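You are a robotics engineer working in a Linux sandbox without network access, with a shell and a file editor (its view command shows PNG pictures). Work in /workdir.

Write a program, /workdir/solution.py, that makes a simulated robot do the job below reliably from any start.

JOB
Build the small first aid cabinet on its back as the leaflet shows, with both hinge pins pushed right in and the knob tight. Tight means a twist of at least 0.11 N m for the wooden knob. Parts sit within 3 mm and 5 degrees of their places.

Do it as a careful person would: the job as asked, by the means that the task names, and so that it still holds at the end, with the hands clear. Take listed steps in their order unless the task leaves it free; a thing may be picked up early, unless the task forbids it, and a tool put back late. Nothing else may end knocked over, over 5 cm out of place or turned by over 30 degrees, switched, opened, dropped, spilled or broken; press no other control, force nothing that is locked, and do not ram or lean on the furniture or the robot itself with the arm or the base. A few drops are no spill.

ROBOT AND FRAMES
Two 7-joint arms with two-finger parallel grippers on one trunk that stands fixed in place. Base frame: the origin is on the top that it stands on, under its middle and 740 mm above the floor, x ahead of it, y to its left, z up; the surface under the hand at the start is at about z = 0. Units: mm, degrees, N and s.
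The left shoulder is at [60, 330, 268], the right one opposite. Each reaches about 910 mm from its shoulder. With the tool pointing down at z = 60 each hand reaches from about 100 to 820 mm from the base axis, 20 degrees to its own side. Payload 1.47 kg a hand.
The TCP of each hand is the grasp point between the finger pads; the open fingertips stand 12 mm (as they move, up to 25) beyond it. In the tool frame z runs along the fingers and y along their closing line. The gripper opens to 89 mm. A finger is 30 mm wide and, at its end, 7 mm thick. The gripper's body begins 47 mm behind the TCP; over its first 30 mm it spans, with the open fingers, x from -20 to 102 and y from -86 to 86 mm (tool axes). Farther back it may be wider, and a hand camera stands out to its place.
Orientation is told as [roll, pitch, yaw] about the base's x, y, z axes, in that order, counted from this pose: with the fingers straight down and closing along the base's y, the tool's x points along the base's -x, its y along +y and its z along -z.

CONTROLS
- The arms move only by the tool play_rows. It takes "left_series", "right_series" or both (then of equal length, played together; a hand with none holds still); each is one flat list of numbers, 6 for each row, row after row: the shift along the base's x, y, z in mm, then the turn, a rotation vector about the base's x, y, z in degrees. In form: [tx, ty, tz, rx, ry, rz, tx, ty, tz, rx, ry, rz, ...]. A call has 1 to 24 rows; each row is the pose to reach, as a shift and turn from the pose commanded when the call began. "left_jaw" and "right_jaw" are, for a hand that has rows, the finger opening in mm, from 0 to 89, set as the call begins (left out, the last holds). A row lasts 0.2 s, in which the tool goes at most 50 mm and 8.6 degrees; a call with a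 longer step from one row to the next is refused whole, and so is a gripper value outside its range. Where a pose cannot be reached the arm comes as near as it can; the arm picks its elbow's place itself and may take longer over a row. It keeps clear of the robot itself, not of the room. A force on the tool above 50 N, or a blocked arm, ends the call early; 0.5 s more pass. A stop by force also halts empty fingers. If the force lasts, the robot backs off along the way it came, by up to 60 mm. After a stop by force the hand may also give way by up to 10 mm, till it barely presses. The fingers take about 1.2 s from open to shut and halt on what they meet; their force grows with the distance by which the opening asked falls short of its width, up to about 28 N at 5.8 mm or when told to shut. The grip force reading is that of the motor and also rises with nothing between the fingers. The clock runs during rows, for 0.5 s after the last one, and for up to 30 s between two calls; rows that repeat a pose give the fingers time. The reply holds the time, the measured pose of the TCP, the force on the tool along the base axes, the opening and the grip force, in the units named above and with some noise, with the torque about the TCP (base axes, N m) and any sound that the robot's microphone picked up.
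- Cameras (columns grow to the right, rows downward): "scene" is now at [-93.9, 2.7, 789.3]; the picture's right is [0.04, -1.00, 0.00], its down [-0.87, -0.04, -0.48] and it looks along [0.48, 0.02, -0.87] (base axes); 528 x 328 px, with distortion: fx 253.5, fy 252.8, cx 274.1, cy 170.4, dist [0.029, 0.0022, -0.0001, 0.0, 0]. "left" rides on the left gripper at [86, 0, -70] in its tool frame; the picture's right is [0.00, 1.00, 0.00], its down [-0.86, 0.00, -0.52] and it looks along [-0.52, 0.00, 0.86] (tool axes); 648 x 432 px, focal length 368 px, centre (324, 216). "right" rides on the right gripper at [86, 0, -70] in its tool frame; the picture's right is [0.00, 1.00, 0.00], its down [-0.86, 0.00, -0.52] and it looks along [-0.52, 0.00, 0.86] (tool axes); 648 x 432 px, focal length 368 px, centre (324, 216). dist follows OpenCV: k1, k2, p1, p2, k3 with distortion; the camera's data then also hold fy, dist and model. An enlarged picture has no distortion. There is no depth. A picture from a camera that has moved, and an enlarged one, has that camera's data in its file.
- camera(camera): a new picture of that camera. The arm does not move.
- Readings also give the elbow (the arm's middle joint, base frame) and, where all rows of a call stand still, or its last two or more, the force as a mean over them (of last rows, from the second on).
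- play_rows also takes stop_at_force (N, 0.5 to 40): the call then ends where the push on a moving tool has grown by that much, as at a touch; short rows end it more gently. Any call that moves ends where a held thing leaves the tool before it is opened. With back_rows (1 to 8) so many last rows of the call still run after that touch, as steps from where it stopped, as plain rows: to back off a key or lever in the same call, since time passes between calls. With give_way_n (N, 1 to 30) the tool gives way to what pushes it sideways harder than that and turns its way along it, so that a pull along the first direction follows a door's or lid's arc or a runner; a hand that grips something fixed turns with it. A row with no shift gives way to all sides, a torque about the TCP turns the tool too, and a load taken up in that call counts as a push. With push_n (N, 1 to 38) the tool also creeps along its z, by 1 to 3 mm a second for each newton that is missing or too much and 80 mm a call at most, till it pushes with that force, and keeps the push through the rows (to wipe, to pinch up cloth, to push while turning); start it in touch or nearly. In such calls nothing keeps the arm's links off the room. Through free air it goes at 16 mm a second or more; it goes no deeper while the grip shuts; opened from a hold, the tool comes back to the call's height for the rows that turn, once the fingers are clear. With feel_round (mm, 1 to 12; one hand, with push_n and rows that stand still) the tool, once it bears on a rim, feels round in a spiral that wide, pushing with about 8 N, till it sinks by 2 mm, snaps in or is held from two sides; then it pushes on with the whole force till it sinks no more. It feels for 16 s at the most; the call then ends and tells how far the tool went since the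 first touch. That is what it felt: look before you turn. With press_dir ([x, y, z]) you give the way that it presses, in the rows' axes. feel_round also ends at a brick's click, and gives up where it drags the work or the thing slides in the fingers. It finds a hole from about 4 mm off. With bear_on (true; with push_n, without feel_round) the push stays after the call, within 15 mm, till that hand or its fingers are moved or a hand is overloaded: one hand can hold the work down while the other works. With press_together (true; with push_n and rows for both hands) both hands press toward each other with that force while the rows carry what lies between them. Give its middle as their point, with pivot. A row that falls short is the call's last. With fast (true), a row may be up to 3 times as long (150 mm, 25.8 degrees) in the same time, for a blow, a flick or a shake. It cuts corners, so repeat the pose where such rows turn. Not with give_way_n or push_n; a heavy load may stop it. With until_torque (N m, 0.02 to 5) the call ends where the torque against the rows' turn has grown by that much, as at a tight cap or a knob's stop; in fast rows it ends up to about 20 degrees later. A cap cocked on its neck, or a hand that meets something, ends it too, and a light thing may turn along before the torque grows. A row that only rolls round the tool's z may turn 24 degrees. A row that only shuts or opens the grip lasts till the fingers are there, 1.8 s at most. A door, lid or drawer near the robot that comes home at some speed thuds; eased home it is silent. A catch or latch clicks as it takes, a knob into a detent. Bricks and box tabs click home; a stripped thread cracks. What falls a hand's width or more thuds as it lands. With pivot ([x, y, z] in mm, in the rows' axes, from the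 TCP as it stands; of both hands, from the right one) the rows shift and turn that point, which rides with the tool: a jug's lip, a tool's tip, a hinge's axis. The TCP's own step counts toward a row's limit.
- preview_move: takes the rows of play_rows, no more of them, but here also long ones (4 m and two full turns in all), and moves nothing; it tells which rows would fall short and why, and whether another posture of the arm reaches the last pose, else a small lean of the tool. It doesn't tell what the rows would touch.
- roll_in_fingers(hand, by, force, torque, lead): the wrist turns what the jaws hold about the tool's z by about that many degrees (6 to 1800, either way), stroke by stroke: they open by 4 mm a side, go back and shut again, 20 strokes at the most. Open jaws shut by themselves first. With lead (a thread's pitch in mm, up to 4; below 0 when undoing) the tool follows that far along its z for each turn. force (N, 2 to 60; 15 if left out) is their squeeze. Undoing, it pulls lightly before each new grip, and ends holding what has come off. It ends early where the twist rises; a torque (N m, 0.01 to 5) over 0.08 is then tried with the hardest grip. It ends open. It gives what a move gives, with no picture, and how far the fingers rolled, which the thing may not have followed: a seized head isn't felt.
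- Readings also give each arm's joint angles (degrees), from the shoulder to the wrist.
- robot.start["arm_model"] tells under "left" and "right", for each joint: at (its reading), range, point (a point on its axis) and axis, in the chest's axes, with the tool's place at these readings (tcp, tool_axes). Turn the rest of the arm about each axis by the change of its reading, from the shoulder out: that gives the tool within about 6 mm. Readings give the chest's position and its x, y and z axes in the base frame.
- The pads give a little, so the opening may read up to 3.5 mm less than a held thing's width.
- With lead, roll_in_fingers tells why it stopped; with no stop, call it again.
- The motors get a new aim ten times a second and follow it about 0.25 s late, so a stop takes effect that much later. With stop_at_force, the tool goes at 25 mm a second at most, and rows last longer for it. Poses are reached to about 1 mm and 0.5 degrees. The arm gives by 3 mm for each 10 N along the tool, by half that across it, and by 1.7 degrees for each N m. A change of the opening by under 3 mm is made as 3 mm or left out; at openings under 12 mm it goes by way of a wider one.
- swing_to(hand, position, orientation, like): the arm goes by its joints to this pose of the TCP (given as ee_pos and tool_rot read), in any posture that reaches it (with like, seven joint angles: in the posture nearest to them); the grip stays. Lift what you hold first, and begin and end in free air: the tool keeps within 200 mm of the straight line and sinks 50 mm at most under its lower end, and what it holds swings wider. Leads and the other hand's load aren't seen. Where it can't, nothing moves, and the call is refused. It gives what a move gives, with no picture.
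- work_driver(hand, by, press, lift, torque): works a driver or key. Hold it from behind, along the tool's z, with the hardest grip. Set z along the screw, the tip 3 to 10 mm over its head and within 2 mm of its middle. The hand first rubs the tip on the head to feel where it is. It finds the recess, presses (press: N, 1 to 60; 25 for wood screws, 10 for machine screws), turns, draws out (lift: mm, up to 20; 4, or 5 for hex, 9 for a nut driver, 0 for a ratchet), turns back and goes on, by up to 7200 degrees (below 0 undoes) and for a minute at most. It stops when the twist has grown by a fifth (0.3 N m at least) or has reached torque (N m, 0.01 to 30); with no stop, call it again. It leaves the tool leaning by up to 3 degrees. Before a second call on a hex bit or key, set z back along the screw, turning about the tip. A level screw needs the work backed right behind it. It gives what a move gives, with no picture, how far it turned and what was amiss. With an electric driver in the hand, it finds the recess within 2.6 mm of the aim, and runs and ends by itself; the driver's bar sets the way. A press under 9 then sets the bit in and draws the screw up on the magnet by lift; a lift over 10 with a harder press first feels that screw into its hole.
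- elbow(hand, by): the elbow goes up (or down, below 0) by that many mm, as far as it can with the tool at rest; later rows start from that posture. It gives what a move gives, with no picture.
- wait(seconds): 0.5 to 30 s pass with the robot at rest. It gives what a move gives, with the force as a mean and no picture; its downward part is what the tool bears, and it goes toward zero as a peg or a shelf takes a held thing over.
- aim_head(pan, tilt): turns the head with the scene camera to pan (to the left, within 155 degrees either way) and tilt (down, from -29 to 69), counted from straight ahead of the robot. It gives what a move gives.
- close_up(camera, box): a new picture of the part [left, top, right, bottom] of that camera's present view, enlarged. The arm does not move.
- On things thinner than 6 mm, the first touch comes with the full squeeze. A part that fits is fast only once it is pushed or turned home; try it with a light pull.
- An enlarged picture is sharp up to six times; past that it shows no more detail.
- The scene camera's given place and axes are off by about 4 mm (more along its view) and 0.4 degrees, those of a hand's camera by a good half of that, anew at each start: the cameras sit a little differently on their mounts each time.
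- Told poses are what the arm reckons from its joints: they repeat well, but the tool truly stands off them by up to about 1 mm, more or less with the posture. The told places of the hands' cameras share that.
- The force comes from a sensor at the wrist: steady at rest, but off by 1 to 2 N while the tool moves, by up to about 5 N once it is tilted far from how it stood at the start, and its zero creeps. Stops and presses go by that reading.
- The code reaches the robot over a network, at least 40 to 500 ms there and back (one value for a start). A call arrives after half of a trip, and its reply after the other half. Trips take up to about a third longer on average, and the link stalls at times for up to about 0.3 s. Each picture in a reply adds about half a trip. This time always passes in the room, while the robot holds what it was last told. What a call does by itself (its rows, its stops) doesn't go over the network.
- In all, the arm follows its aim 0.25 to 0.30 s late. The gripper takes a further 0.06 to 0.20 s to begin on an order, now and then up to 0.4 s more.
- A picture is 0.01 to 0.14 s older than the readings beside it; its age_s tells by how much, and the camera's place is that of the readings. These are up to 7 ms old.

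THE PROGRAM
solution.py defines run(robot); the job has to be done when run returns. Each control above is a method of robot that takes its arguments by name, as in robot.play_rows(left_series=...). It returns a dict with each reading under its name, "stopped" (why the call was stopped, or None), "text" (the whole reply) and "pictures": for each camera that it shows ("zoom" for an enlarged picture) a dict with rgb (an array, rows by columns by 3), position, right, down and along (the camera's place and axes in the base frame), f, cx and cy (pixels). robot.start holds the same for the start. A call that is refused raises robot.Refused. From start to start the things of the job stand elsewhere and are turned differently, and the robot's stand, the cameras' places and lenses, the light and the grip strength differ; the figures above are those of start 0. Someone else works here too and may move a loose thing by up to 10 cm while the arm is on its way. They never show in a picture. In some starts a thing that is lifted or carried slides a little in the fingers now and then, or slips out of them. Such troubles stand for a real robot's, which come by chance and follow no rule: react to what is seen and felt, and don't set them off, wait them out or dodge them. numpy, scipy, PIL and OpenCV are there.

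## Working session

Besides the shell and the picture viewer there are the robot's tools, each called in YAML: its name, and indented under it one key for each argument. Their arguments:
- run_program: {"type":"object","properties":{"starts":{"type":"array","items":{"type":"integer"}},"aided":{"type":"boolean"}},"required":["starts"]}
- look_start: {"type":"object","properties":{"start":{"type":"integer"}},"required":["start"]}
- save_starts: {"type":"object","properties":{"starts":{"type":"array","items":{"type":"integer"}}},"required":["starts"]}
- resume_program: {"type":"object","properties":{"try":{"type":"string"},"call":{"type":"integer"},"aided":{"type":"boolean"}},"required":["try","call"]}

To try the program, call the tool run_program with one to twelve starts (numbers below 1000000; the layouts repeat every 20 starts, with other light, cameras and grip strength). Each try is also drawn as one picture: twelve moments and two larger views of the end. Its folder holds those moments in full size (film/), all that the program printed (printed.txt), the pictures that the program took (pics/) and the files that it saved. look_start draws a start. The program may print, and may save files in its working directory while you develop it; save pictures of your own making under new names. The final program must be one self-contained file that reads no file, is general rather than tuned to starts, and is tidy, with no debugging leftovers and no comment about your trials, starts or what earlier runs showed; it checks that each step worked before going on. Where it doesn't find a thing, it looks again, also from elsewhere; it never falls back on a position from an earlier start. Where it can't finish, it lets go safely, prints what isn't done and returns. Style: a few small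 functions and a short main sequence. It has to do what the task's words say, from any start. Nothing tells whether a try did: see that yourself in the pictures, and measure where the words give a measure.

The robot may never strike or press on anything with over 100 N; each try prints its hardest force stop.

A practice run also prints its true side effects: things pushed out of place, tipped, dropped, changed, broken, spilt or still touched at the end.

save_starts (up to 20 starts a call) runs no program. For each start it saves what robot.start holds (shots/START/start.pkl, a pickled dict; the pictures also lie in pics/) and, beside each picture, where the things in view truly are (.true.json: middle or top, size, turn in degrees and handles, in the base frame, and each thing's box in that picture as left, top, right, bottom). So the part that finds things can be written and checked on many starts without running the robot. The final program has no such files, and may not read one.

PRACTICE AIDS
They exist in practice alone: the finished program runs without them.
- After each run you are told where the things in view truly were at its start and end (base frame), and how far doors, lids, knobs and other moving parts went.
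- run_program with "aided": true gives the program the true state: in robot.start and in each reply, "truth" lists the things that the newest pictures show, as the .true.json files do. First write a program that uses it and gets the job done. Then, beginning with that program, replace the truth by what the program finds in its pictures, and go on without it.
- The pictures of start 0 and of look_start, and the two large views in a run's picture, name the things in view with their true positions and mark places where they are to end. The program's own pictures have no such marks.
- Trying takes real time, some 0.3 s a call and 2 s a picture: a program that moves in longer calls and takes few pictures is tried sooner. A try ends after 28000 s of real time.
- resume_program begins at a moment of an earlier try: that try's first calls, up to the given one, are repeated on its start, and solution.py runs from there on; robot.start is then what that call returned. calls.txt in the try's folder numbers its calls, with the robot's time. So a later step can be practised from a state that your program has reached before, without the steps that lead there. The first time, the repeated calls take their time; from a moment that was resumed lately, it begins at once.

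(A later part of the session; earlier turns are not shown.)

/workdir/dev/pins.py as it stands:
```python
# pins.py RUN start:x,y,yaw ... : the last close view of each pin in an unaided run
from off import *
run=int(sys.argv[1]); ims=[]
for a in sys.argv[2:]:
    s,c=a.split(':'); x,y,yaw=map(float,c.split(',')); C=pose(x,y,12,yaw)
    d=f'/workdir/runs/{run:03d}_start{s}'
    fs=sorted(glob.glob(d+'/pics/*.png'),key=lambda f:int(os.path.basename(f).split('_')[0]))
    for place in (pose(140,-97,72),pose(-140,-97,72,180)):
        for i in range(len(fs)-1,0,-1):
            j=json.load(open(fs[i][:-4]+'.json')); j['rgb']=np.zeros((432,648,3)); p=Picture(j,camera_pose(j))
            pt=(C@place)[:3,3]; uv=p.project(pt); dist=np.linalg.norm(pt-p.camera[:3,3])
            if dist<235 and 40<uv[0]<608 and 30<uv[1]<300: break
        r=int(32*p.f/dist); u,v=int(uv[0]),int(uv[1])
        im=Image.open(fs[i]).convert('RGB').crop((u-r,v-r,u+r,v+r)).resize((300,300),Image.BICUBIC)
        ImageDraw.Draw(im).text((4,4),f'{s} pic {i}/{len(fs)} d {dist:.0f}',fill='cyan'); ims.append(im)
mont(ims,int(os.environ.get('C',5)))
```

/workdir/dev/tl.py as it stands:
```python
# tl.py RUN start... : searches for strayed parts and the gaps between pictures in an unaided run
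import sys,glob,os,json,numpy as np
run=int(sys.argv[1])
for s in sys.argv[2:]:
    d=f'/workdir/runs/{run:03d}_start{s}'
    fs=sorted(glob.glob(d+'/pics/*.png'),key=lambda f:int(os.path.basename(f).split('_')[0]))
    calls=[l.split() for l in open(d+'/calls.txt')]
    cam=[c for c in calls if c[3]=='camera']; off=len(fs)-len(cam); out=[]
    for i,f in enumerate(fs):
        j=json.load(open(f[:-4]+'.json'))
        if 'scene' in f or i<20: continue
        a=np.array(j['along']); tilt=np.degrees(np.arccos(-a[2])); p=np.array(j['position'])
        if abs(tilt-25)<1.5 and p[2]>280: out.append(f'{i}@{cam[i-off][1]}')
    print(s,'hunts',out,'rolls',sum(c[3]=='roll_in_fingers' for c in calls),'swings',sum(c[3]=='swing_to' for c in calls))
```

View /workdir/pics/b.png

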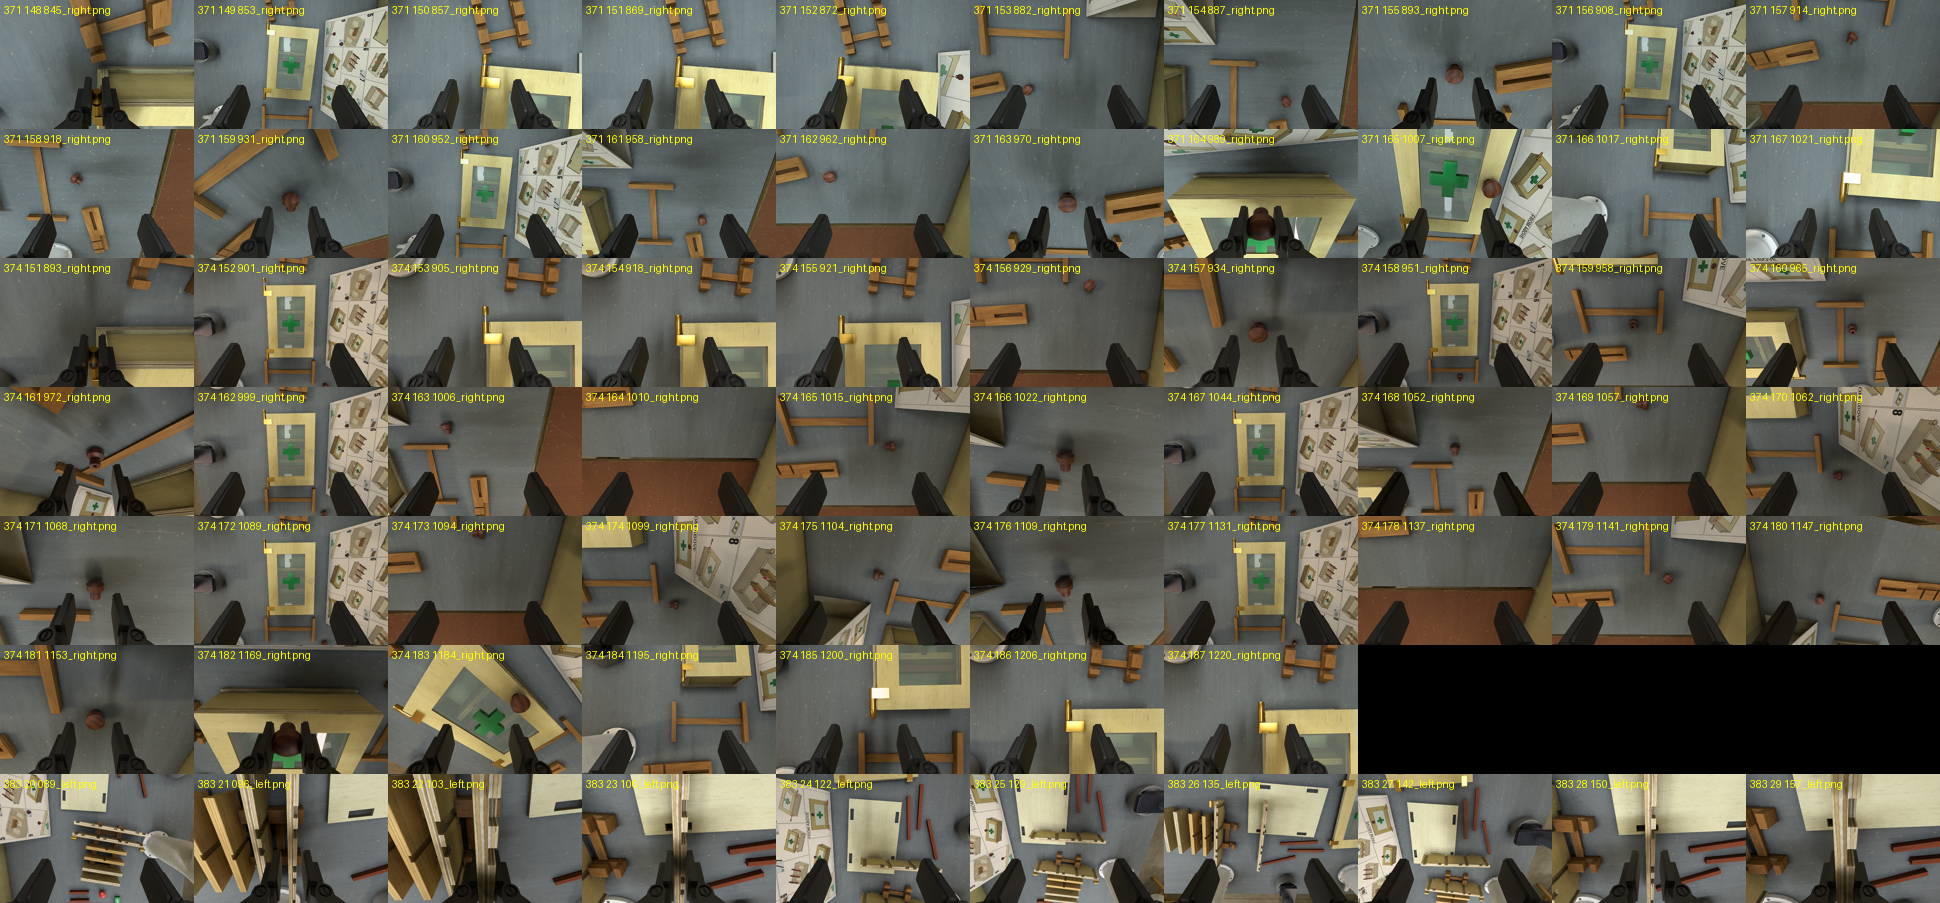

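View /workdir/pics/a.png

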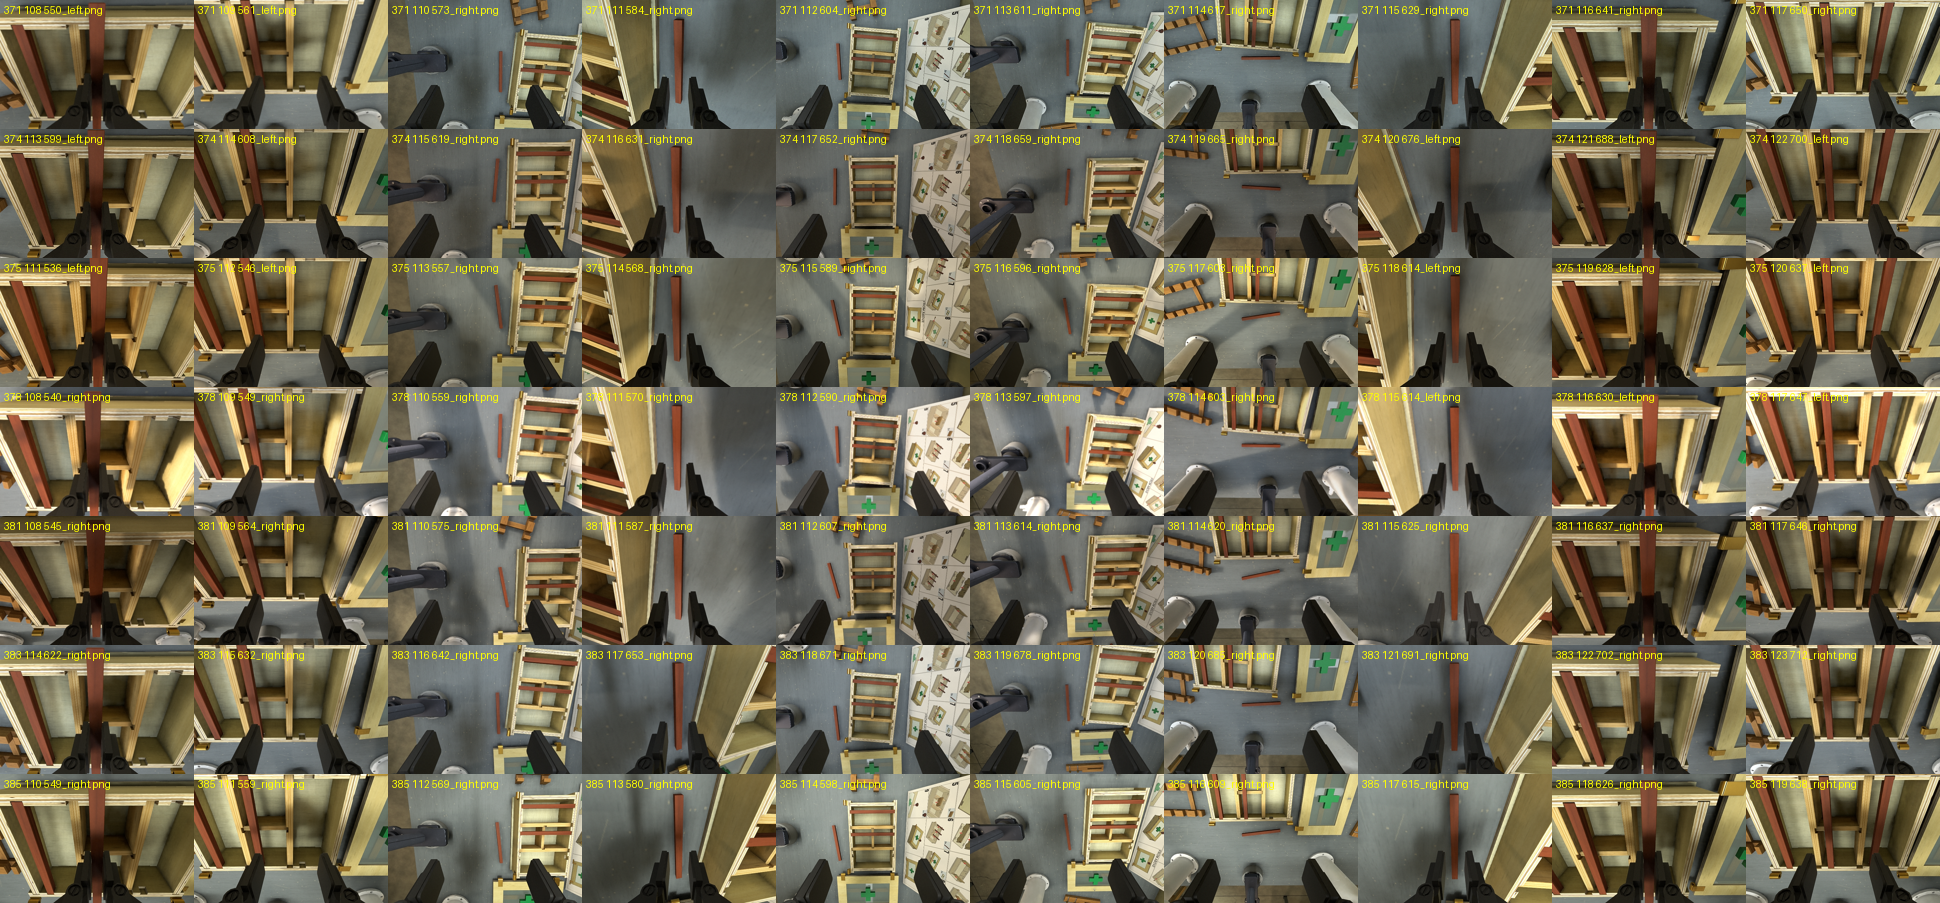

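```bash
cd /workdir/runs/101_start374; awk '$2>1480 && $2<1880' calls.txt | grep -v preview | cut -c1-170 | sed -n '1,175p'
```

```text
864 1480.1 s play_rows
865 1482.1 s play_rows
866 1482.2 s camera
868 1484.6 s play_rows
869 1486.0 s play_rows
870 1487.7 s play_rows
871 1487.8 s camera
872 1489.1 s play_rows
873 1492.3 s play_rows
874 1493.7 s play_rows
875 1495.6 s play_rows
876 1501.2 s play_rows
877 1502.9 s play_rows
878 1504.6 s play_rows
879 1505.8 s play_rows
880 1508.8 s play_rows
881 1510.0 s elbow
882 1511.2 s play_rows
883 1513.6 s play_rows
885 1517.2 s play_rows
886 1518.2 s elbow
887 1519.4 s play_rows
888 1519.5 s camera
889 1524.2 s play_rows
891 1525.3 s elbow
892 1527.5 s play_rows
893 1528.5 s elbow
894 1529.8 s play_rows
895 1529.9 s camera
897 1531.0 s elbow
898 1534.2 s play_rows
899 1535.2 s elbow
900 1536.4 s play_rows
901 1536.5 s camera
903 1545.2 s play_rows
904 1546.2 s elbow
905 1550.8 s play_rows
906 1552.0 s elbow
907 1553.6 s play_rows
908 1553.7 s camera
909 1555.1 s play_rows
910 1558.1 s play_rows
911 1559.5 s play_rows
912 1560.4 s elbow
913 1566.4 s play_rows
914 1567.7 s play_rows
915 1568.8 s elbow
916 1574.1 s play_rows
917 1577.8 s play_rows
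918 1579.4 s elbow
919 1584.8 s play_rows
920 1585.8 s play_rows
921 1587.1 s play_rows
922 1588.9 s play_rows
923 1591.1 s elbow
924 1592.3 s play_rows
925 1593.7 s elbow
926 1597.6 s play_rows
927 1598.7 s elbow
928 1600.0 s play_rows
929 1605.6 s swing_to
930 1607.2 s play_rows
932 1610.8 s play_rows
933 1611.9 s elbow
934 1613.1 s play_rows
935 1613.2 s camera
936 1617.7 s play_rows
938 1619.0 s elbow
939 1622.5 s play_rows
940 1623.8 s play_rows
941 1623.8 s camera
943 1627.3 s play_rows
944 1628.5 s play_rows
945 1628.6 s camera
947 1636.7 s play_rows
948 1637.6 s elbow
949 1638.9 s play_rows
950 1639.0 s camera
952 1648.4 s play_rows
953 1649.3 s elbow
954 1652.4 s play_rows
955 1653.3 s elbow
956 1655.0 s play_rows
957 1655.0 s camera
958 1656.4 s play_rows
959 1659.6 s play_rows
960 1661.0 s play_rows
961 1666.8 s play_rows
962 1667.7 s elbow
963 1669.0 s play_rows
964 1669.9 s elbow
965 1675.1 s play_rows
966 1677.8 s play_rows
967 1679.1 s play_rows
968 1680.7 s play_rows
969 1681.7 s elbow
970 1682.9 s play_rows
971 1683.9 s elbow
972 1687.1 s play_rows
973 1688.4 s play_rows
974 1690.0 s play_rows
976 1693.6 s play_rows
977 1694.8 s elbow
978 1696.0 s play_rows
979 1696.2 s camera
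980 1700.7 s play_rows
982 1701.7 s elbow
983 1705.2 s play_rows
984 1706.1 s elbow
985 1707.4 s play_rows
986 1707.5 s camera
988 1708.6 s elbow
989 1711.8 s play_rows
990 1713.1 s play_rows
991 1713.2 s camera
993 1722.3 s play_rows
994 1723.3 s elbow
995 1724.5 s play_rows
996 1724.7 s camera
998 1734.5 s play_rows
999 1735.4 s elbow
1000 1738.7 s play_rows
1001 1740.3 s play_rows
1002 1740.4 s camera
1003 1741.8 s play_rows
1004 1745.0 s play_rows
1005 1746.4 s play_rows
1006 1752.2 s play_rows
1007 1753.1 s elbow
1008 1754.1 s elbow
1009 1759.2 s play_rows
1010 1762.1 s play_rows
1011 1763.1 s play_rows
1012 1765.0 s play_rows
1013 1765.9 s elbow
1014 1767.2 s play_rows
1015 1768.1 s elbow
1016 1771.5 s play_rows
1017 1772.7 s play_rows
1018 1774.4 s play_rows
1020 1778.7 s play_rows
1021 1780.2 s elbow
1022 1782.2 s play_rows
1023 1782.3 s camera
1024 1786.9 s play_rows
1026 1790.3 s play_rows
1027 1791.5 s play_rows
1028 1791.7 s camera
1030 1793.7 s play_rows
1031 1794.9 s play_rows
1032 1795.0 s camera
1034 1807.1 s play_rows
1035 1808.5 s play_rows
1036 1809.8 s play_rows
1037 1809.9 s camera
1039 1820.5 s play_rows
1040 1823.3 s play_rows
1041 1825.0 s play_rows
1042 1825.1 s camera
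1043 1826.4 s play_rows
1044 1829.5 s play_rows
1045 1830.8 s play_rows
1046 1836.4 s play_rows
1047 1840.2 s play_rows
1048 1841.6 s elbow
1049 1846.4 s play_rows
1050 1848.7 s play_rows
1051 1850.0 s play_rows
1052 1851.6 s play_rows
1053 1853.0 s elbow
1054 1854.2 s play_rows
1055 1858.8 s play_rows
1056 1860.6 s elbow
1057 1861.8 s play_rows
1058 1863.1 s swing_to
```

run_program:
  starts: [220,223,225,226,227,228,229,231,233,234,237,239]

```text
start 220: the program ran to its end; ended at 1723 s after 891 calls; force stops 0; side effects: none; picture: runs/102_start220/film.png
truly, at the start (base frame, mm): cabinet back panel middle [387.0, 39.0, 6.0], turned -91.0 degrees; hinge side middle [363.0, 278.0, 47.0], turned -169.0 degrees; plain side middle [372.0, 228.0, 41.0], turned -169.0 degrees; end board middle [331.0, 444.0, 46.0], turned -79.0 degrees; grooved shelf middle [347.0, 358.0, 42.0], turned -79.0 degrees; end board middle [339.0, 401.0, 46.0], turned -79.0 degrees; grooved shelf middle [356.0, 315.0, 42.0], turned -79.0 degrees; divider middle [342.0, -396.0, 30.0], turned 6.0 degrees; guard rail middle [178.0, 117.0, 6.0], turned -2.0 degrees; guard rail middle [135.0, -24.0, 6.0], turned -3.0 degrees; guard rail middle [265.0, 73.0, 6.0], turned -1.0 degrees; glazed cabinet door middle [360.0, -238.0, 30.0], turned 180.0 degrees; hinge pin middle [202.0, -409.0, 13.0], turned -84.0 degrees; hinge pin middle [247.0, -405.0, 13.0], turned -84.0 degrees; wooden knob middle [587.0, -291.0, 15.0], turned -122.0 degrees; leaflet middle [629.0, 20.0, 133.0], turned -90.0 degrees
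truly, at the end (base frame, mm): cabinet back panel middle [386.0, 41.0, 6.0], turned -92.0 degrees; hinge side middle [296.0, 44.0, 46.0], turned -92.0 degrees; plain side middle [470.0, 38.0, 40.0], turned 88.0 degrees; end board middle [381.0, -85.0, 45.0], turned -92.0 degrees; grooved shelf middle [384.0, -1.0, 41.0], turned 88.0 degrees; end board middle [392.0, 167.0, 45.0], turned -92.0 degrees; grooved shelf middle [388.0, 83.0, 41.0], turned -92.0 degrees; divider middle [386.0, 40.0, 37.0], turned 88.0 degrees; guard rail middle [387.0, 57.0, 72.0], turned 88.0 degrees; guard rail middle [391.0, 140.0, 72.0], turned -92.0 degrees; guard rail middle [384.0, -27.0, 72.0], turned 88.0 degrees; glazed cabinet door middle [378.0, 41.0, 90.0], turned -92.0 degrees; wooden knob middle [456.0, 38.0, 105.0], turned -29.0 degrees; red knob middle [305.0, 565.0, 16.0], turned -90.0 degrees; pin block middle [288.0, -401.0, 8.0], turned -85.0 degrees; short glazing bead middle [415.0, 560.0, 9.0], turned -90.0 degrees

start 223: the program ran to its end; ended at 1706 s after 877 calls; force stops 0; side effects: none; picture: runs/102_start223/film.png
truly, at the start (base frame, mm): cabinet back panel middle [373.0, 38.0, 6.0], turned -94.0 degrees; hinge side middle [284.0, 301.0, 47.0], turned 169.0 degrees; plain side middle [275.0, 251.0, 41.0], turned 169.0 degrees; end board middle [315.0, 468.0, 46.0], turned -101.0 degrees; grooved shelf middle [299.0, 381.0, 42.0], turned -101.0 degrees; end board middle [307.0, 424.0, 46.0], turned -101.0 degrees; grooved shelf middle [291.0, 338.0, 42.0], turned -101.0 degrees; divider middle [361.0, -428.0, 30.0], turned 5.0 degrees; guard rail middle [144.0, 46.0, 6.0], turned 16.0 degrees; guard rail middle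 [200.0, -75.0, 6.0], turned 0.0 degrees; guard rail middle [239.0, -36.0, 6.0], turned 3.0 degrees; glazed cabinet door middle [367.0, -247.0, 30.0], turned -176.0 degrees; wooden knob middle [505.0, -426.0, 15.0], turned -114.0 degrees; door rest middle [368.0, -254.0, 9.0], turned 4.0 degrees; pin block middle [306.0, -433.0, 8.0], turned -85.0 degrees; board stand middle [295.0, 360.0, 15.0], turned -101.0 degrees
truly, at the end (base frame, mm): cabinet back panel middle [373.0, 38.0, 6.0], turned -94.0 degrees; hinge side middle [283.0, 44.0, 46.0], turned -94.0 degrees; plain side middle [456.0, 33.0, 40.0], turned 86.0 degrees; end board middle [364.0, -87.0, 45.0], turned -94.0 degrees; grooved shelf middle [370.0, -4.0, 41.0], turned 86.0 degrees; end board middle [382.0, 164.0, 45.0], turned -94.0 degrees; grooved shelf middle [376.0, 80.0, 41.0], turned -94.0 degrees; divider middle [373.0, 38.0, 37.0], turned 86.0 degrees; guard rail middle [380.0, 138.0, 72.0], turned 86.0 degrees; guard rail middle [374.0, 55.0, 72.0], turned -94.0 degrees; guard rail middle [367.0, -29.0, 72.0], turned -94.0 degrees; glazed cabinet door middle [365.0, 38.0, 90.0], turned -94.0 degrees; wooden knob middle [443.0, 33.0, 105.0], turned 161.0 degrees; red knob middle [305.0, 565.0, 16.0], turned -90.0 degrees; pin block middle [306.0, -433.0, 8.0], turned -85.0 degrees; short glazing bead middle [415.0, 560.0, 9.0], turned -90.0 degrees

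start 225: the program ran to its end; ended at 2224 s after 1050 calls; force stops 0; side effects: none; picture: runs/102_start225/film.png
truly, at the start (base frame, mm): cabinet back panel middle [384.0, -8.0, 6.0], turned -90.0 degrees; hinge side middle [356.0, 246.0, 47.0], turned 179.0 degrees; plain side middle [355.0, 196.0, 41.0], turned 179.0 degrees; end board middle [360.0, 416.0, 46.0], turned -91.0 degrees; grooved shelf middle [358.0, 328.0, 42.0], turned -91.0 degrees; end board middle [359.0, 372.0, 46.0], turned -91.0 degrees; grooved shelf middle [357.0, 284.0, 42.0], turned -91.0 degrees; divider middle [360.0, -489.0, 30.0], turned -13.0 degrees; guard rail middle [150.0, -1.0, 6.0], turned 7.0 degrees; guard rail middle [200.0, -125.0, 6.0], turned 0.0 degrees; guard rail middle [244.0, -39.0, 6.0], turned 7.0 degrees; glazed cabinet door middle [362.0, -272.0, 30.0], turned -180.0 degrees; hinge pin middle [223.0, -457.0, 13.0], turned -103.0 degrees; hinge pin middle [267.0, -467.0, 13.0], turned -103.0 degrees; wooden knob middle [503.0, -420.0, 15.0], turned -102.0 degrees; board stand middle [357.0, 306.0, 15.0], turned -91.0 degrees
truly, at the end (base frame, mm): cabinet back panel middle [384.0, -7.0, 6.0], turned -89.0 degrees; hinge side middle [294.0, -8.0, 46.0], turned -89.0 degrees; plain side middle [468.0, -5.0, 40.0], turned 91.0 degrees; end board middle [386.0, -133.0, 45.0], turned -89.0 degrees; grooved shelf middle [385.0, -49.0, 41.0], turned 91.0 degrees; end board middle [383.0, 119.0, 45.0], turned -89.0 degrees; grooved shelf middle [384.0, 35.0, 41.0], turned -89.0 degrees; divider middle [384.0, -7.0, 37.0], turned 91.0 degrees; guard rail middle [383.0, 94.0, 72.0], turned -89.0 degrees; guard rail middle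 [384.0, 10.0, 72.0], turned -89.0 degrees; guard rail middle [385.0, -74.0, 72.0], turned -89.0 degrees; glazed cabinet door middle [377.0, -7.0, 90.0], turned -89.0 degrees; wooden knob middle [455.0, -6.0, 105.0], turned 6.0 degrees; red knob middle [305.0, 515.0, 16.0], turned -90.0 degrees; pin block middle [306.0, -476.0, 8.0], turned -103.0 degrees; short glazing bead middle [415.0, 510.0, 9.0], turned -90.0 degrees

start 226: the program ran to its end; ended at 1753 s after 857 calls; force stops 0; side effects: none; picture: runs/102_start226/film.png
truly, at the start (base frame, mm): cabinet back panel middle [399.0, 51.0, 6.0], turned -81.0 degrees; hinge side middle [398.0, 303.0, 47.0], turned -180.0 degrees; plain side middle [398.0, 252.0, 41.0], turned -180.0 degrees; end board middle [397.0, 472.0, 46.0], turned -90.0 degrees; grooved shelf middle [397.0, 384.0, 42.0], turned -90.0 degrees; end board middle [397.0, 428.0, 46.0], turned -90.0 degrees; grooved shelf middle [397.0, 340.0, 42.0], turned -90.0 degrees; divider middle [355.0, -398.0, 30.0], turned 13.0 degrees; guard rail middle [177.0, 169.0, 6.0], turned 11.0 degrees; guard rail middle [186.0, -141.0, 6.0], turned -4.0 degrees; guard rail middle [222.0, -31.0, 6.0], turned 1.0 degrees; glazed cabinet door middle [374.0, -243.0, 30.0], turned -178.0 degrees; wooden knob middle [486.0, -386.0, 15.0], turned -99.0 degrees; leaflet middle [629.0, 20.0, 133.0], turned -90.0 degrees; board stand middle [397.0, 362.0, 15.0], turned -90.0 degrees; door rest middle [374.0, -249.0, 9.0], turned 2.0 degrees
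truly, at the end (base frame, mm): cabinet back panel middle [399.0, 51.0, 6.0], turned -81.0 degrees; hinge side middle [310.0, 37.0, 46.0], turned -81.0 degrees; plain side middle [481.0, 65.0, 40.0], turned 99.0 degrees; end board middle [419.0, -73.0, 45.0], turned -81.0 degrees; grooved shelf middle [405.0, 10.0, 41.0], turned 99.0 degrees; end board middle [379.0, 176.0, 45.0], turned -81.0 degrees; grooved shelf middle [392.0, 93.0, 41.0], turned -81.0 degrees; divider middle [399.0, 51.0, 37.0], turned 99.0 degrees; guard rail middle [397.0, 67.0, 72.0], turned 100.0 degrees; guard rail middle [383.0, 150.0, 72.0], turned -80.0 degrees; guard rail middle [410.0, -15.0, 72.0], turned -81.0 degrees; glazed cabinet door middle [392.0, 51.0, 90.0], turned -81.0 degrees; wooden knob middle [469.0, 63.0, 105.0], turned 6.0 degrees; red knob middle [305.0, 565.0, 16.0], turned -90.0 degrees; pin block middle [301.0, -410.0, 8.0], turned -77.0 degrees; short glazing bead middle [415.0, 560.0, 9.0], turned -90.0 degrees

start 227: the program ran to its end; ended at 1571 s after 839 calls; force stops 0; side effects: none; picture: runs/102_start227/film.png
truly, at the start (base frame, mm): cabinet back panel middle [394.0, 38.0, 6.0], turned -86.0 degrees; hinge side middle [363.0, 300.0, 47.0], turned -166.0 degrees; plain side middle [375.0, 251.0, 41.0], turned -166.0 degrees; end board middle [322.0, 464.0, 46.0], turned -76.0 degrees; grooved shelf middle [343.0, 379.0, 42.0], turned -76.0 degrees; end board middle [333.0, 422.0, 46.0], turned -76.0 degrees; grooved shelf middle [354.0, 336.0, 42.0], turned -76.0 degrees; divider middle [350.0, -406.0, 30.0], turned 3.0 degrees; guard rail middle [189.0, 130.0, 6.0], turned 5.0 degrees; guard rail middle [158.0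, -83.0, 6.0], turned 17.0 degrees; guard rail middle [231.0, 46.0, 6.0], turned 5.0 degrees; glazed cabinet door middle [360.0, -238.0, 30.0], turned 180.0 degrees; hinge pin middle [211.0, -413.0, 13.0], turned -87.0 degrees; hinge pin middle [255.0, -411.0, 13.0], turned -87.0 degrees; wooden knob middle [575.0, -392.0, 15.0], turned -127.0 degrees; board stand middle [349.0, 358.0, 15.0], turned -76.0 degrees
truly, at the end (base frame, mm): cabinet back panel middle [393.0, 38.0, 6.0], turned -86.0 degrees; hinge side middle [304.0, 32.0, 46.0], turned -86.0 degrees; plain side middle [477.0, 44.0, 40.0], turned 94.0 degrees; end board middle [402.0, -87.0, 45.0], turned -86.0 degrees; grooved shelf middle [396.0, -3.0, 41.0], turned 94.0 degrees; end board middle [385.0, 164.0, 45.0], turned -86.0 degrees; grooved shelf middle [391.0, 81.0, 41.0], turned -86.0 degrees; divider middle [393.0, 38.0, 37.0], turned 94.0 degrees; guard rail middle [392.0, 54.0, 72.0], turned 94.0 degrees; guard rail middle [387.0, 138.0, 72.0], turned -86.0 degrees; guard rail middle [398.0, -30.0, 72.0], turned 94.0 degrees; glazed cabinet door middle [386.0, 37.0, 90.0], turned -86.0 degrees; hinge pin middle [289.0, 160.0, 84.0], turned 94.0 degrees; wooden knob middle [464.0, 42.0, 105.0], turned 151.0 degrees; red knob middle [305.0, 565.0, 16.0], turned -90.0 degrees; pin block middle [296.0, -409.0, 8.0], turned -87.0 degrees

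start 228: the program ran to its end; ended at 1534 s after 840 calls; force stops 0; side effects: none; picture: runs/102_start228/film.png
truly, at the start (base frame, mm): cabinet back panel middle [372.0, 38.0, 6.0], turned -90.0 degrees; hinge side middle [354.0, 293.0, 47.0], turned -166.0 degrees; plain side middle [367.0, 243.0, 41.0], turned -166.0 degrees; end board middle [313.0, 457.0, 46.0], turned -76.0 degrees; grooved shelf middle [334.0, 371.0, 42.0], turned -76.0 degrees; end board middle [324.0, 414.0, 46.0], turned -76.0 degrees; grooved shelf middle [345.0, 329.0, 42.0], turned -76.0 degrees; divider middle [374.0, -434.0, 30.0], turned 0.0 degrees; guard rail middle [131.0, 41.0, 6.0], turned 18.0 degrees; guard rail middle [191.0, -95.0, 6.0], turned 6.0 degrees; guard rail middle [211.0, 90.0, 6.0], turned -7.0 degrees; glazed cabinet door middle [365.0, -249.0, 30.0], turned 177.0 degrees; wooden knob middle [547.0, -395.0, 15.0], turned -52.0 degrees; leaflet middle [629.0, 20.0, 133.0], turned -90.0 degrees; board stand middle [340.0, 350.0, 15.0], turned -76.0 degrees; door rest middle [365.0, -256.0, 9.0], turned -3.0 degrees
truly, at the end (base frame, mm): cabinet back panel middle [372.0, 39.0, 6.0], turned -90.0 degrees; hinge side middle [282.0, 39.0, 46.0], turned -90.0 degrees; plain side middle [455.0, 40.0, 40.0], turned 90.0 degrees; end board middle [372.0, -87.0, 45.0], turned -90.0 degrees; grooved shelf middle [372.0, -3.0, 41.0], turned 90.0 degrees; end board middle [372.0, 165.0, 45.0], turned -90.0 degrees; grooved shelf middle [372.0, 82.0, 41.0], turned -90.0 degrees; divider middle [371.0, 40.0, 37.0], turned 90.0 degrees; guard rail middle [373.0, 139.0, 72.0], turned 90.0 degrees; guard rail middle [373.0, 56.0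, 72.0], turned -90.0 degrees; guard rail middle [373.0, -28.0, 72.0], turned 90.0 degrees; glazed cabinet door middle [365.0, 39.0, 90.0], turned -90.0 degrees; hinge pin middle [275.0, -89.0, 84.0], turned -89.0 degrees; wooden knob middle [443.0, 39.0, 105.0], turned -134.0 degrees; red knob middle [305.0, 565.0, 16.0], turned -90.0 degrees; pin block middle [319.0, -434.0, 8.0], turned -90.0 degrees

start 229: the program ran to its end; ended at 1620 s after 905 calls; force stops 0; side effects: none; picture: runs/102_start229/film.png
truly, at the start (base frame, mm): cabinet back panel middle [367.0, 45.0, 6.0], turned -88.0 degrees; hinge side middle [339.0, 307.0, 47.0], turned 168.0 degrees; plain side middle [328.0, 257.0, 41.0], turned 168.0 degrees; end board middle [373.0, 472.0, 46.0], turned -102.0 degrees; grooved shelf middle [355.0, 386.0, 42.0], turned -102.0 degrees; end board middle [364.0, 429.0, 46.0], turned -102.0 degrees; grooved shelf middle [346.0, 343.0, 42.0], turned -102.0 degrees; divider middle [367.0, -418.0, 30.0], turned -13.0 degrees; guard rail middle [141.0, 31.0, 6.0], turned 10.0 degrees; guard rail middle [193.0, -109.0, 6.0], turned 2.0 degrees; guard rail middle [239.0, 28.0, 6.0], turned 4.0 degrees; glazed cabinet door middle [360.0, -238.0, 30.0], turned 180.0 degrees; hinge pin middle [231.0, -387.0, 13.0], turned -103.0 degrees; hinge pin middle [274.0, -397.0, 13.0], turned -103.0 degrees; wooden knob middle [496.0, -375.0, 15.0], turned -109.0 degrees; board stand middle [351.0, 365.0, 15.0], turned -102.0 degrees
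truly, at the end (base frame, mm): cabinet back panel middle [366.0, 45.0, 6.0], turned -88.0 degrees; hinge side middle [276.0, 41.0, 46.0], turned -88.0 degrees; plain side middle [449.0, 49.0, 40.0], turned 92.0 degrees; end board middle [371.0, -81.0, 45.0], turned -88.0 degrees; grooved shelf middle [368.0, 3.0, 41.0], turned 92.0 degrees; end board middle [361.0, 171.0, 45.0], turned -88.0 degrees; grooved shelf middle [364.0, 87.0, 41.0], turned -87.0 degrees; divider middle [366.0, 45.0, 37.0], turned 93.0 degrees; guard rail middle [363.0, 145.0, 72.0], turned 93.0 degrees; guard rail middle [366.0, 61.0, 72.0], turned -87.0 degrees; guard rail middle [369.0, -23.0, 72.0], turned 92.0 degrees; glazed cabinet door middle [359.0, 44.0, 90.0], turned -88.0 degrees; wooden knob middle [437.0, 47.0, 105.0], turned 171.0 degrees; red knob middle [305.0, 565.0, 16.0], turned -90.0 degrees; pin block middle [313.0, -405.0, 8.0], turned -103.0 degrees; short glazing bead middle [415.0, 560.0, 9.0], turned -90.0 degrees

start 231: the program ran to its end; ended at 1709 s after 873 calls; force stops 0; side effects: none; picture: runs/102_start231/film.png
truly, at the start (base frame, mm): cabinet back panel middle [386.0, -49.0, 6.0], turned -95.0 degrees; hinge side middle [337.0, 201.0, 47.0], turned -167.0 degrees; plain side middle [348.0, 152.0, 41.0], turned -167.0 degrees; end board middle [300.0, 367.0, 46.0], turned -77.0 degrees; grooved shelf middle [319.0, 281.0, 42.0], turned -77.0 degrees; end board middle [310.0, 324.0, 46.0], turned -77.0 degrees; grooved shelf middle [329.0, 238.0, 42.0], turned -77.0 degrees; divider middle [241.0, -483.0, 30.0], turned 12.0 degrees; guard rail middle [191.0, 9.0, 6.0], turned 19.0 degrees; guard rail middle [162.0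, -207.0, 6.0], turned -18.0 degrees; guard rail middle [250.0, -52.0, 6.0], turned 1.0 degrees; glazed cabinet door middle [366.0, -327.0, 30.0], turned 178.0 degrees; wooden knob middle [365.0, -497.0, 15.0], turned -84.0 degrees; door rest middle [366.0, -334.0, 9.0], turned -2.0 degrees; leaflet middle [629.0, -80.0, 133.0], turned -90.0 degrees; board stand middle [324.0, 259.0, 15.0], turned -77.0 degrees
truly, at the end (base frame, mm): cabinet back panel middle [386.0, -48.0, 6.0], turned -95.0 degrees; hinge side middle [296.0, -41.0, 46.0], turned -95.0 degrees; plain side middle [469.0, -55.0, 40.0], turned 85.0 degrees; end board middle [375.0, -174.0, 45.0], turned -95.0 degrees; grooved shelf middle [382.0, -90.0, 41.0], turned 85.0 degrees; end board middle [396.0, 77.0, 45.0], turned -95.0 degrees; grooved shelf middle [389.0, -6.0, 41.0], turned -94.0 degrees; divider middle [385.0, -48.0, 37.0], turned 85.0 degrees; guard rail middle [388.0, -33.0, 72.0], turned 85.0 degrees; guard rail middle [395.0, 51.0, 72.0], turned -95.0 degrees; guard rail middle [381.0, -116.0, 72.0], turned -94.0 degrees; glazed cabinet door middle [378.0, -48.0, 90.0], turned -95.0 degrees; wooden knob middle [456.0, -54.0, 105.0], turned 2.0 degrees; red knob middle [305.0, 465.0, 16.0], turned -90.0 degrees; long glazing bead middle [380.0, 550.0, 9.0], turned 0.0 degrees; first aid sign middle [230.0, 540.0, 6.0], turned 180.0 degrees

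start 233: the program ran to its end; ended at 1906 s after 903 calls; force stops 0; side effects: none; picture: runs/102_start233/film.png
truly, at the start (base frame, mm): cabinet back panel middle [405.0, -68.0, 6.0], turned -97.0 degrees; hinge side middle [303.0, 206.0, 47.0], turned 164.0 degrees; plain side middle [289.0, 158.0, 41.0], turned 164.0 degrees; end board middle [351.0, 369.0, 46.0], turned -106.0 degrees; grooved shelf middle [326.0, 284.0, 42.0], turned -106.0 degrees; end board middle [339.0, 327.0, 46.0], turned -106.0 degrees; grooved shelf middle [314.0, 242.0, 42.0], turned -106.0 degrees; divider middle [347.0, -571.0, 30.0], turned -35.0 degrees; guard rail middle [130.0, -51.0, 6.0], turned -18.0 degrees; guard rail middle [196.0, -195.0, 6.0], turned -2.0 degrees; guard rail middle [223.0, 0.0, 6.0], turned -13.0 degrees; glazed cabinet door middle [374.0, -338.0, 30.0], turned 179.0 degrees; hinge pin middle [269.0, -517.0, 13.0], turned -125.0 degrees; wooden knob middle [546.0, -500.0, 15.0], turned -105.0 degrees; door rest middle [374.0, -344.0, 9.0], turned -1.0 degrees; board stand middle [320.0, 263.0, 15.0], turned -106.0 degrees
truly, at the end (base frame, mm): cabinet back panel middle [405.0, -68.0, 6.0], turned -97.0 degrees; hinge side middle [315.0, -57.0, 46.0], turned -97.0 degrees; plain side middle [487.0, -78.0, 40.0], turned 83.0 degrees; end board middle [389.0, -193.0, 45.0], turned -97.0 degrees; grooved shelf middle [399.0, -109.0, 41.0], turned 83.0 degrees; end board middle [421.0, 57.0, 45.0], turned -97.0 degrees; grooved shelf middle [410.0, -26.0, 41.0], turned -97.0 degrees; divider middle [404.0, -67.0, 37.0], turned 82.0 degrees; guard rail middle [418.0, 31.0, 72.0], turned -97.0 degrees; guard rail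 middle [407.0, -52.0, 72.0], turned -97.0 degrees; guard rail middle [397.0, -135.0, 72.0], turned 83.0 degrees; glazed cabinet door middle [398.0, -68.0, 90.0], turned -97.0 degrees; wooden knob middle [475.0, -78.0, 105.0], turned -22.0 degrees; red knob middle [305.0, 465.0, 16.0], turned -90.0 degrees; pin block middle [302.0, -541.0, 8.0], turned -125.0 degrees; long glazing bead middle [380.0, 550.0, 9.0], turned 0.0 degrees

start 234: the program ran to its end; ended at 1604 s after 873 calls; force stops 0; side effects: none; picture: runs/102_start234/film.png
truly, at the start (base frame, mm): cabinet back panel middle [367.0, 15.0, 6.0], turned -89.0 degrees; hinge side middle [379.0, 295.0, 47.0], turned 173.0 degrees; plain side middle [373.0, 245.0, 41.0], turned 173.0 degrees; end board middle [398.0, 463.0, 46.0], turned -97.0 degrees; grooved shelf middle [388.0, 376.0, 42.0], turned -97.0 degrees; end board middle [393.0, 419.0, 46.0], turned -97.0 degrees; grooved shelf middle [383.0, 332.0, 42.0], turned -97.0 degrees; divider middle [313.0, -399.0, 30.0], turned 4.0 degrees; guard rail middle [179.0, 126.0, 6.0], turned 13.0 degrees; guard rail middle [158.0, -70.0, 6.0], turned 16.0 degrees; guard rail middle [230.0, 29.0, 6.0], turned -4.0 degrees; glazed cabinet door middle [360.0, -238.0, 30.0], turned 180.0 degrees; hinge pin middle [173.0, -409.0, 13.0], turned -86.0 degrees; hinge pin middle [218.0, -406.0, 13.0], turned -86.0 degrees; wooden knob middle [539.0, -319.0, 15.0], turned -88.0 degrees; board stand middle [385.0, 354.0, 15.0], turned -97.0 degrees
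truly, at the end (base frame, mm): cabinet back panel middle [367.0, 17.0, 6.0], turned -90.0 degrees; hinge side middle [276.0, 16.0, 46.0], turned -90.0 degrees; plain side middle [450.0, 18.0, 40.0], turned 90.0 degrees; end board middle [367.0, -109.0, 45.0], turned -90.0 degrees; grooved shelf middle [366.0, -25.0, 41.0], turned 90.0 degrees; end board middle [365.0, 143.0, 45.0], turned -90.0 degrees; grooved shelf middle [366.0, 59.0, 41.0], turned -90.0 degrees; divider middle [366.0, 16.0, 37.0], turned 90.0 degrees; guard rail middle [367.0, 33.0, 72.0], turned 90.0 degrees; guard rail middle [366.0, 117.0, 72.0], turned -90.0 degrees; guard rail middle [367.0, -51.0, 72.0], turned 90.0 degrees; glazed cabinet door middle [359.0, 16.0, 90.0], turned -89.0 degrees; hinge pin middle [270.0, -112.0, 84.0], turned -89.0 degrees; hinge pin middle [269.0, 144.0, 84.0], turned 89.0 degrees; wooden knob middle [437.0, 17.0, 105.0], turned -171.0 degrees; red knob middle [305.0, 565.0, 16.0], turned -90.0 degrees

start 237: the program ran to its end; ended at 1647 s after 844 calls; force stops 0; side effects: none; picture: runs/102_start237/film.png
truly, at the start (base frame, mm): cabinet back panel middle [385.0, -55.0, 6.0], turned -93.0 degrees; hinge side middle [273.0, 192.0, 47.0], turned 170.0 degrees; plain side middle [264.0, 142.0, 41.0], turned 170.0 degrees; end board middle [302.0, 358.0, 46.0], turned -100.0 degrees; grooved shelf middle [287.0, 272.0, 42.0], turned -100.0 degrees; end board middle [295.0, 315.0, 46.0], turned -100.0 degrees; grooved shelf middle [280.0, 228.0, 42.0], turned -100.0 degrees; divider middle [261.0, -555.0, 30.0], turned -35.0 degrees; guard rail middle [141.0, -16.0, 6.0], turned -15.0 degrees; guard rail middle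 [174.0, -205.0, 6.0], turned -9.0 degrees; guard rail middle [218.0, -15.0, 6.0], turned 7.0 degrees; glazed cabinet door middle [366.0, -323.0, 30.0], turned -179.0 degrees; wooden knob middle [514.0, -501.0, 15.0], turned -74.0 degrees; door rest middle [366.0, -329.0, 9.0], turned 1.0 degrees; leaflet middle [624.0, -84.0, 133.0], turned -89.0 degrees; board stand middle [283.0, 250.0, 15.0], turned -100.0 degrees
truly, at the end (base frame, mm): cabinet back panel middle [385.0, -54.0, 6.0], turned -93.0 degrees; hinge side middle [295.0, -49.0, 46.0], turned -93.0 degrees; plain side middle [468.0, -58.0, 40.0], turned 87.0 degrees; end board middle [379.0, -180.0, 45.0], turned -93.0 degrees; grooved shelf middle [383.0, -96.0, 41.0], turned 87.0 degrees; end board middle [392.0, 72.0, 45.0], turned -93.0 degrees; grooved shelf middle [387.0, -12.0, 41.0], turned -93.0 degrees; divider middle [385.0, -54.0, 37.0], turned 87.0 degrees; guard rail middle [390.0, 46.0, 72.0], turned -93.0 degrees; guard rail middle [386.0, -38.0, 72.0], turned -93.0 degrees; guard rail middle [382.0, -122.0, 72.0], turned -93.0 degrees; glazed cabinet door middle [378.0, -54.0, 90.0], turned -93.0 degrees; wooden knob middle [456.0, -58.0, 105.0], turned 20.0 degrees; red knob middle [305.0, 465.0, 16.0], turned -90.0 degrees; long glazing bead middle [380.0, 550.0, 9.0], turned 0.0 degrees; pin block middle [216.0, -523.0, 8.0], turned -125.0 degrees

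start 239: the program ran to its end; ended at 1661 s after 829 calls; force stops 0; side effects: none; picture: runs/102_start239/film.png
truly, at the start (base frame, mm): cabinet back panel middle [316.0, -19.0, 6.0], turned -90.0 degrees; hinge side middle [258.0, 239.0, 47.0], turned -172.0 degrees; plain side middle [265.0, 188.0, 41.0], turned -172.0 degrees; end board middle [234.0, 406.0, 46.0], turned -82.0 degrees; grooved shelf middle [246.0, 319.0, 42.0], turned -82.0 degrees; end board middle [240.0, 363.0, 46.0], turned -82.0 degrees; grooved shelf middle [253.0, 275.0, 42.0], turned -82.0 degrees; divider middle [320.0, -449.0, 30.0], turned -5.0 degrees; guard rail middle [99.0, 63.0, 6.0], turned 5.0 degrees; guard rail middle [126.0, -178.0, 6.0], turned 3.0 degrees; guard rail middle [170.0, -52.0, 6.0], turned 9.0 degrees; glazed cabinet door middle [313.0, -276.0, 30.0], turned 179.0 degrees; wooden knob middle [497.0, -360.0, 15.0], turned -109.0 degrees; leaflet middle [579.0, -30.0, 133.0], turned -90.0 degrees; door rest middle [312.0, -283.0, 9.0], turned -1.0 degrees; board stand middle [249.0, 297.0, 15.0], turned -82.0 degrees
truly, at the end (base frame, mm): cabinet back panel middle [315.0, -17.0, 6.0], turned -90.0 degrees; hinge side middle [225.0, -17.0, 46.0], turned -90.0 degrees; plain side middle [399.0, -16.0, 40.0], turned 90.0 degrees; end board middle [316.0, -143.0, 45.0], turned -90.0 degrees; grooved shelf middle [316.0, -59.0, 41.0], turned 90.0 degrees; end board middle [315.0, 109.0, 45.0], turned -90.0 degrees; grooved shelf middle [316.0, 25.0, 41.0], turned -90.0 degrees; divider middle [316.0, -16.0, 37.0], turned 90.0 degrees; guard rail middle [315.0, 83.0, 72.0], turned 90.0 degrees; guard rail middle [316.0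, -1.0, 72.0], turned -90.0 degrees; guard rail middle [316.0, -85.0, 72.0], turned -90.0 degrees; glazed cabinet door middle [308.0, -17.0, 90.0], turned -90.0 degrees; wooden knob middle [386.0, -17.0, 105.0], turned 171.0 degrees; red knob middle [255.0, 515.0, 16.0], turned -90.0 degrees; short glazing bead middle [365.0, 510.0, 9.0], turned -90.0 degrees; pin block middle [265.0, -444.0, 8.0], turned -95.0 degrees
```

```bash
cd /workdir/dev; for d in ../runs/102_*; do echo "$d: $(ls $d/pics/*.png | wc -l) $(cat $d/printed.txt)"; done; C=6 python3 pins.py 102 220:386,41,-92 223:373,38,-94 225:384,-7,-89 226:399,51,-81 227:393,38,-86 228:372,39,-90 229:366,45,-88 231:386,-48,-95 233:405,-68,-97 234:367,17,-90 237:385,-54,-93 239:315,-17,-90; python3 tl.py 102 220 223 225 226 227 228 229 231 233 234 237 239
```

```text
../runs/102_start220: 157 
../runs/102_start223: 159 
../runs/102_start225: 179 
../runs/102_start226: 157 
../runs/102_start227: 154 
../runs/102_start228: 155 
../runs/102_start229: 162 
../runs/102_start231: 160 
../runs/102_start233: 159 
../runs/102_start234: 160 
../runs/102_start237: 157 
../runs/102_start239: 154 
220 hunts ['111@992.3', '112@999.2'] rolls 3 swings 12
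223 hunts ['114@974.3', '115@981.2'] rolls 3 swings 11
225 hunts ['103@1025.1', '104@1030.8', '129@1373.0', '130@1381.2', '170@1921.6', '171@1927.4'] rolls 3 swings 13
226 hunts [] rolls 3 swings 9
227 hunts [] rolls 3 swings 12
228 hunts [] rolls 3 swings 11
229 hunts ['115@920.0', '116@926.3'] rolls 3 swings 15
231 hunts ['113@966.9', '114@974.2'] rolls 3 swings 9
233 hunts [] rolls 3 swings 3
234 hunts ['115@891.3', '116@896.0'] rolls 3 swings 9
237 hunts [] rolls 3 swings 6
239 hunts [] rolls 3 swings 14
```

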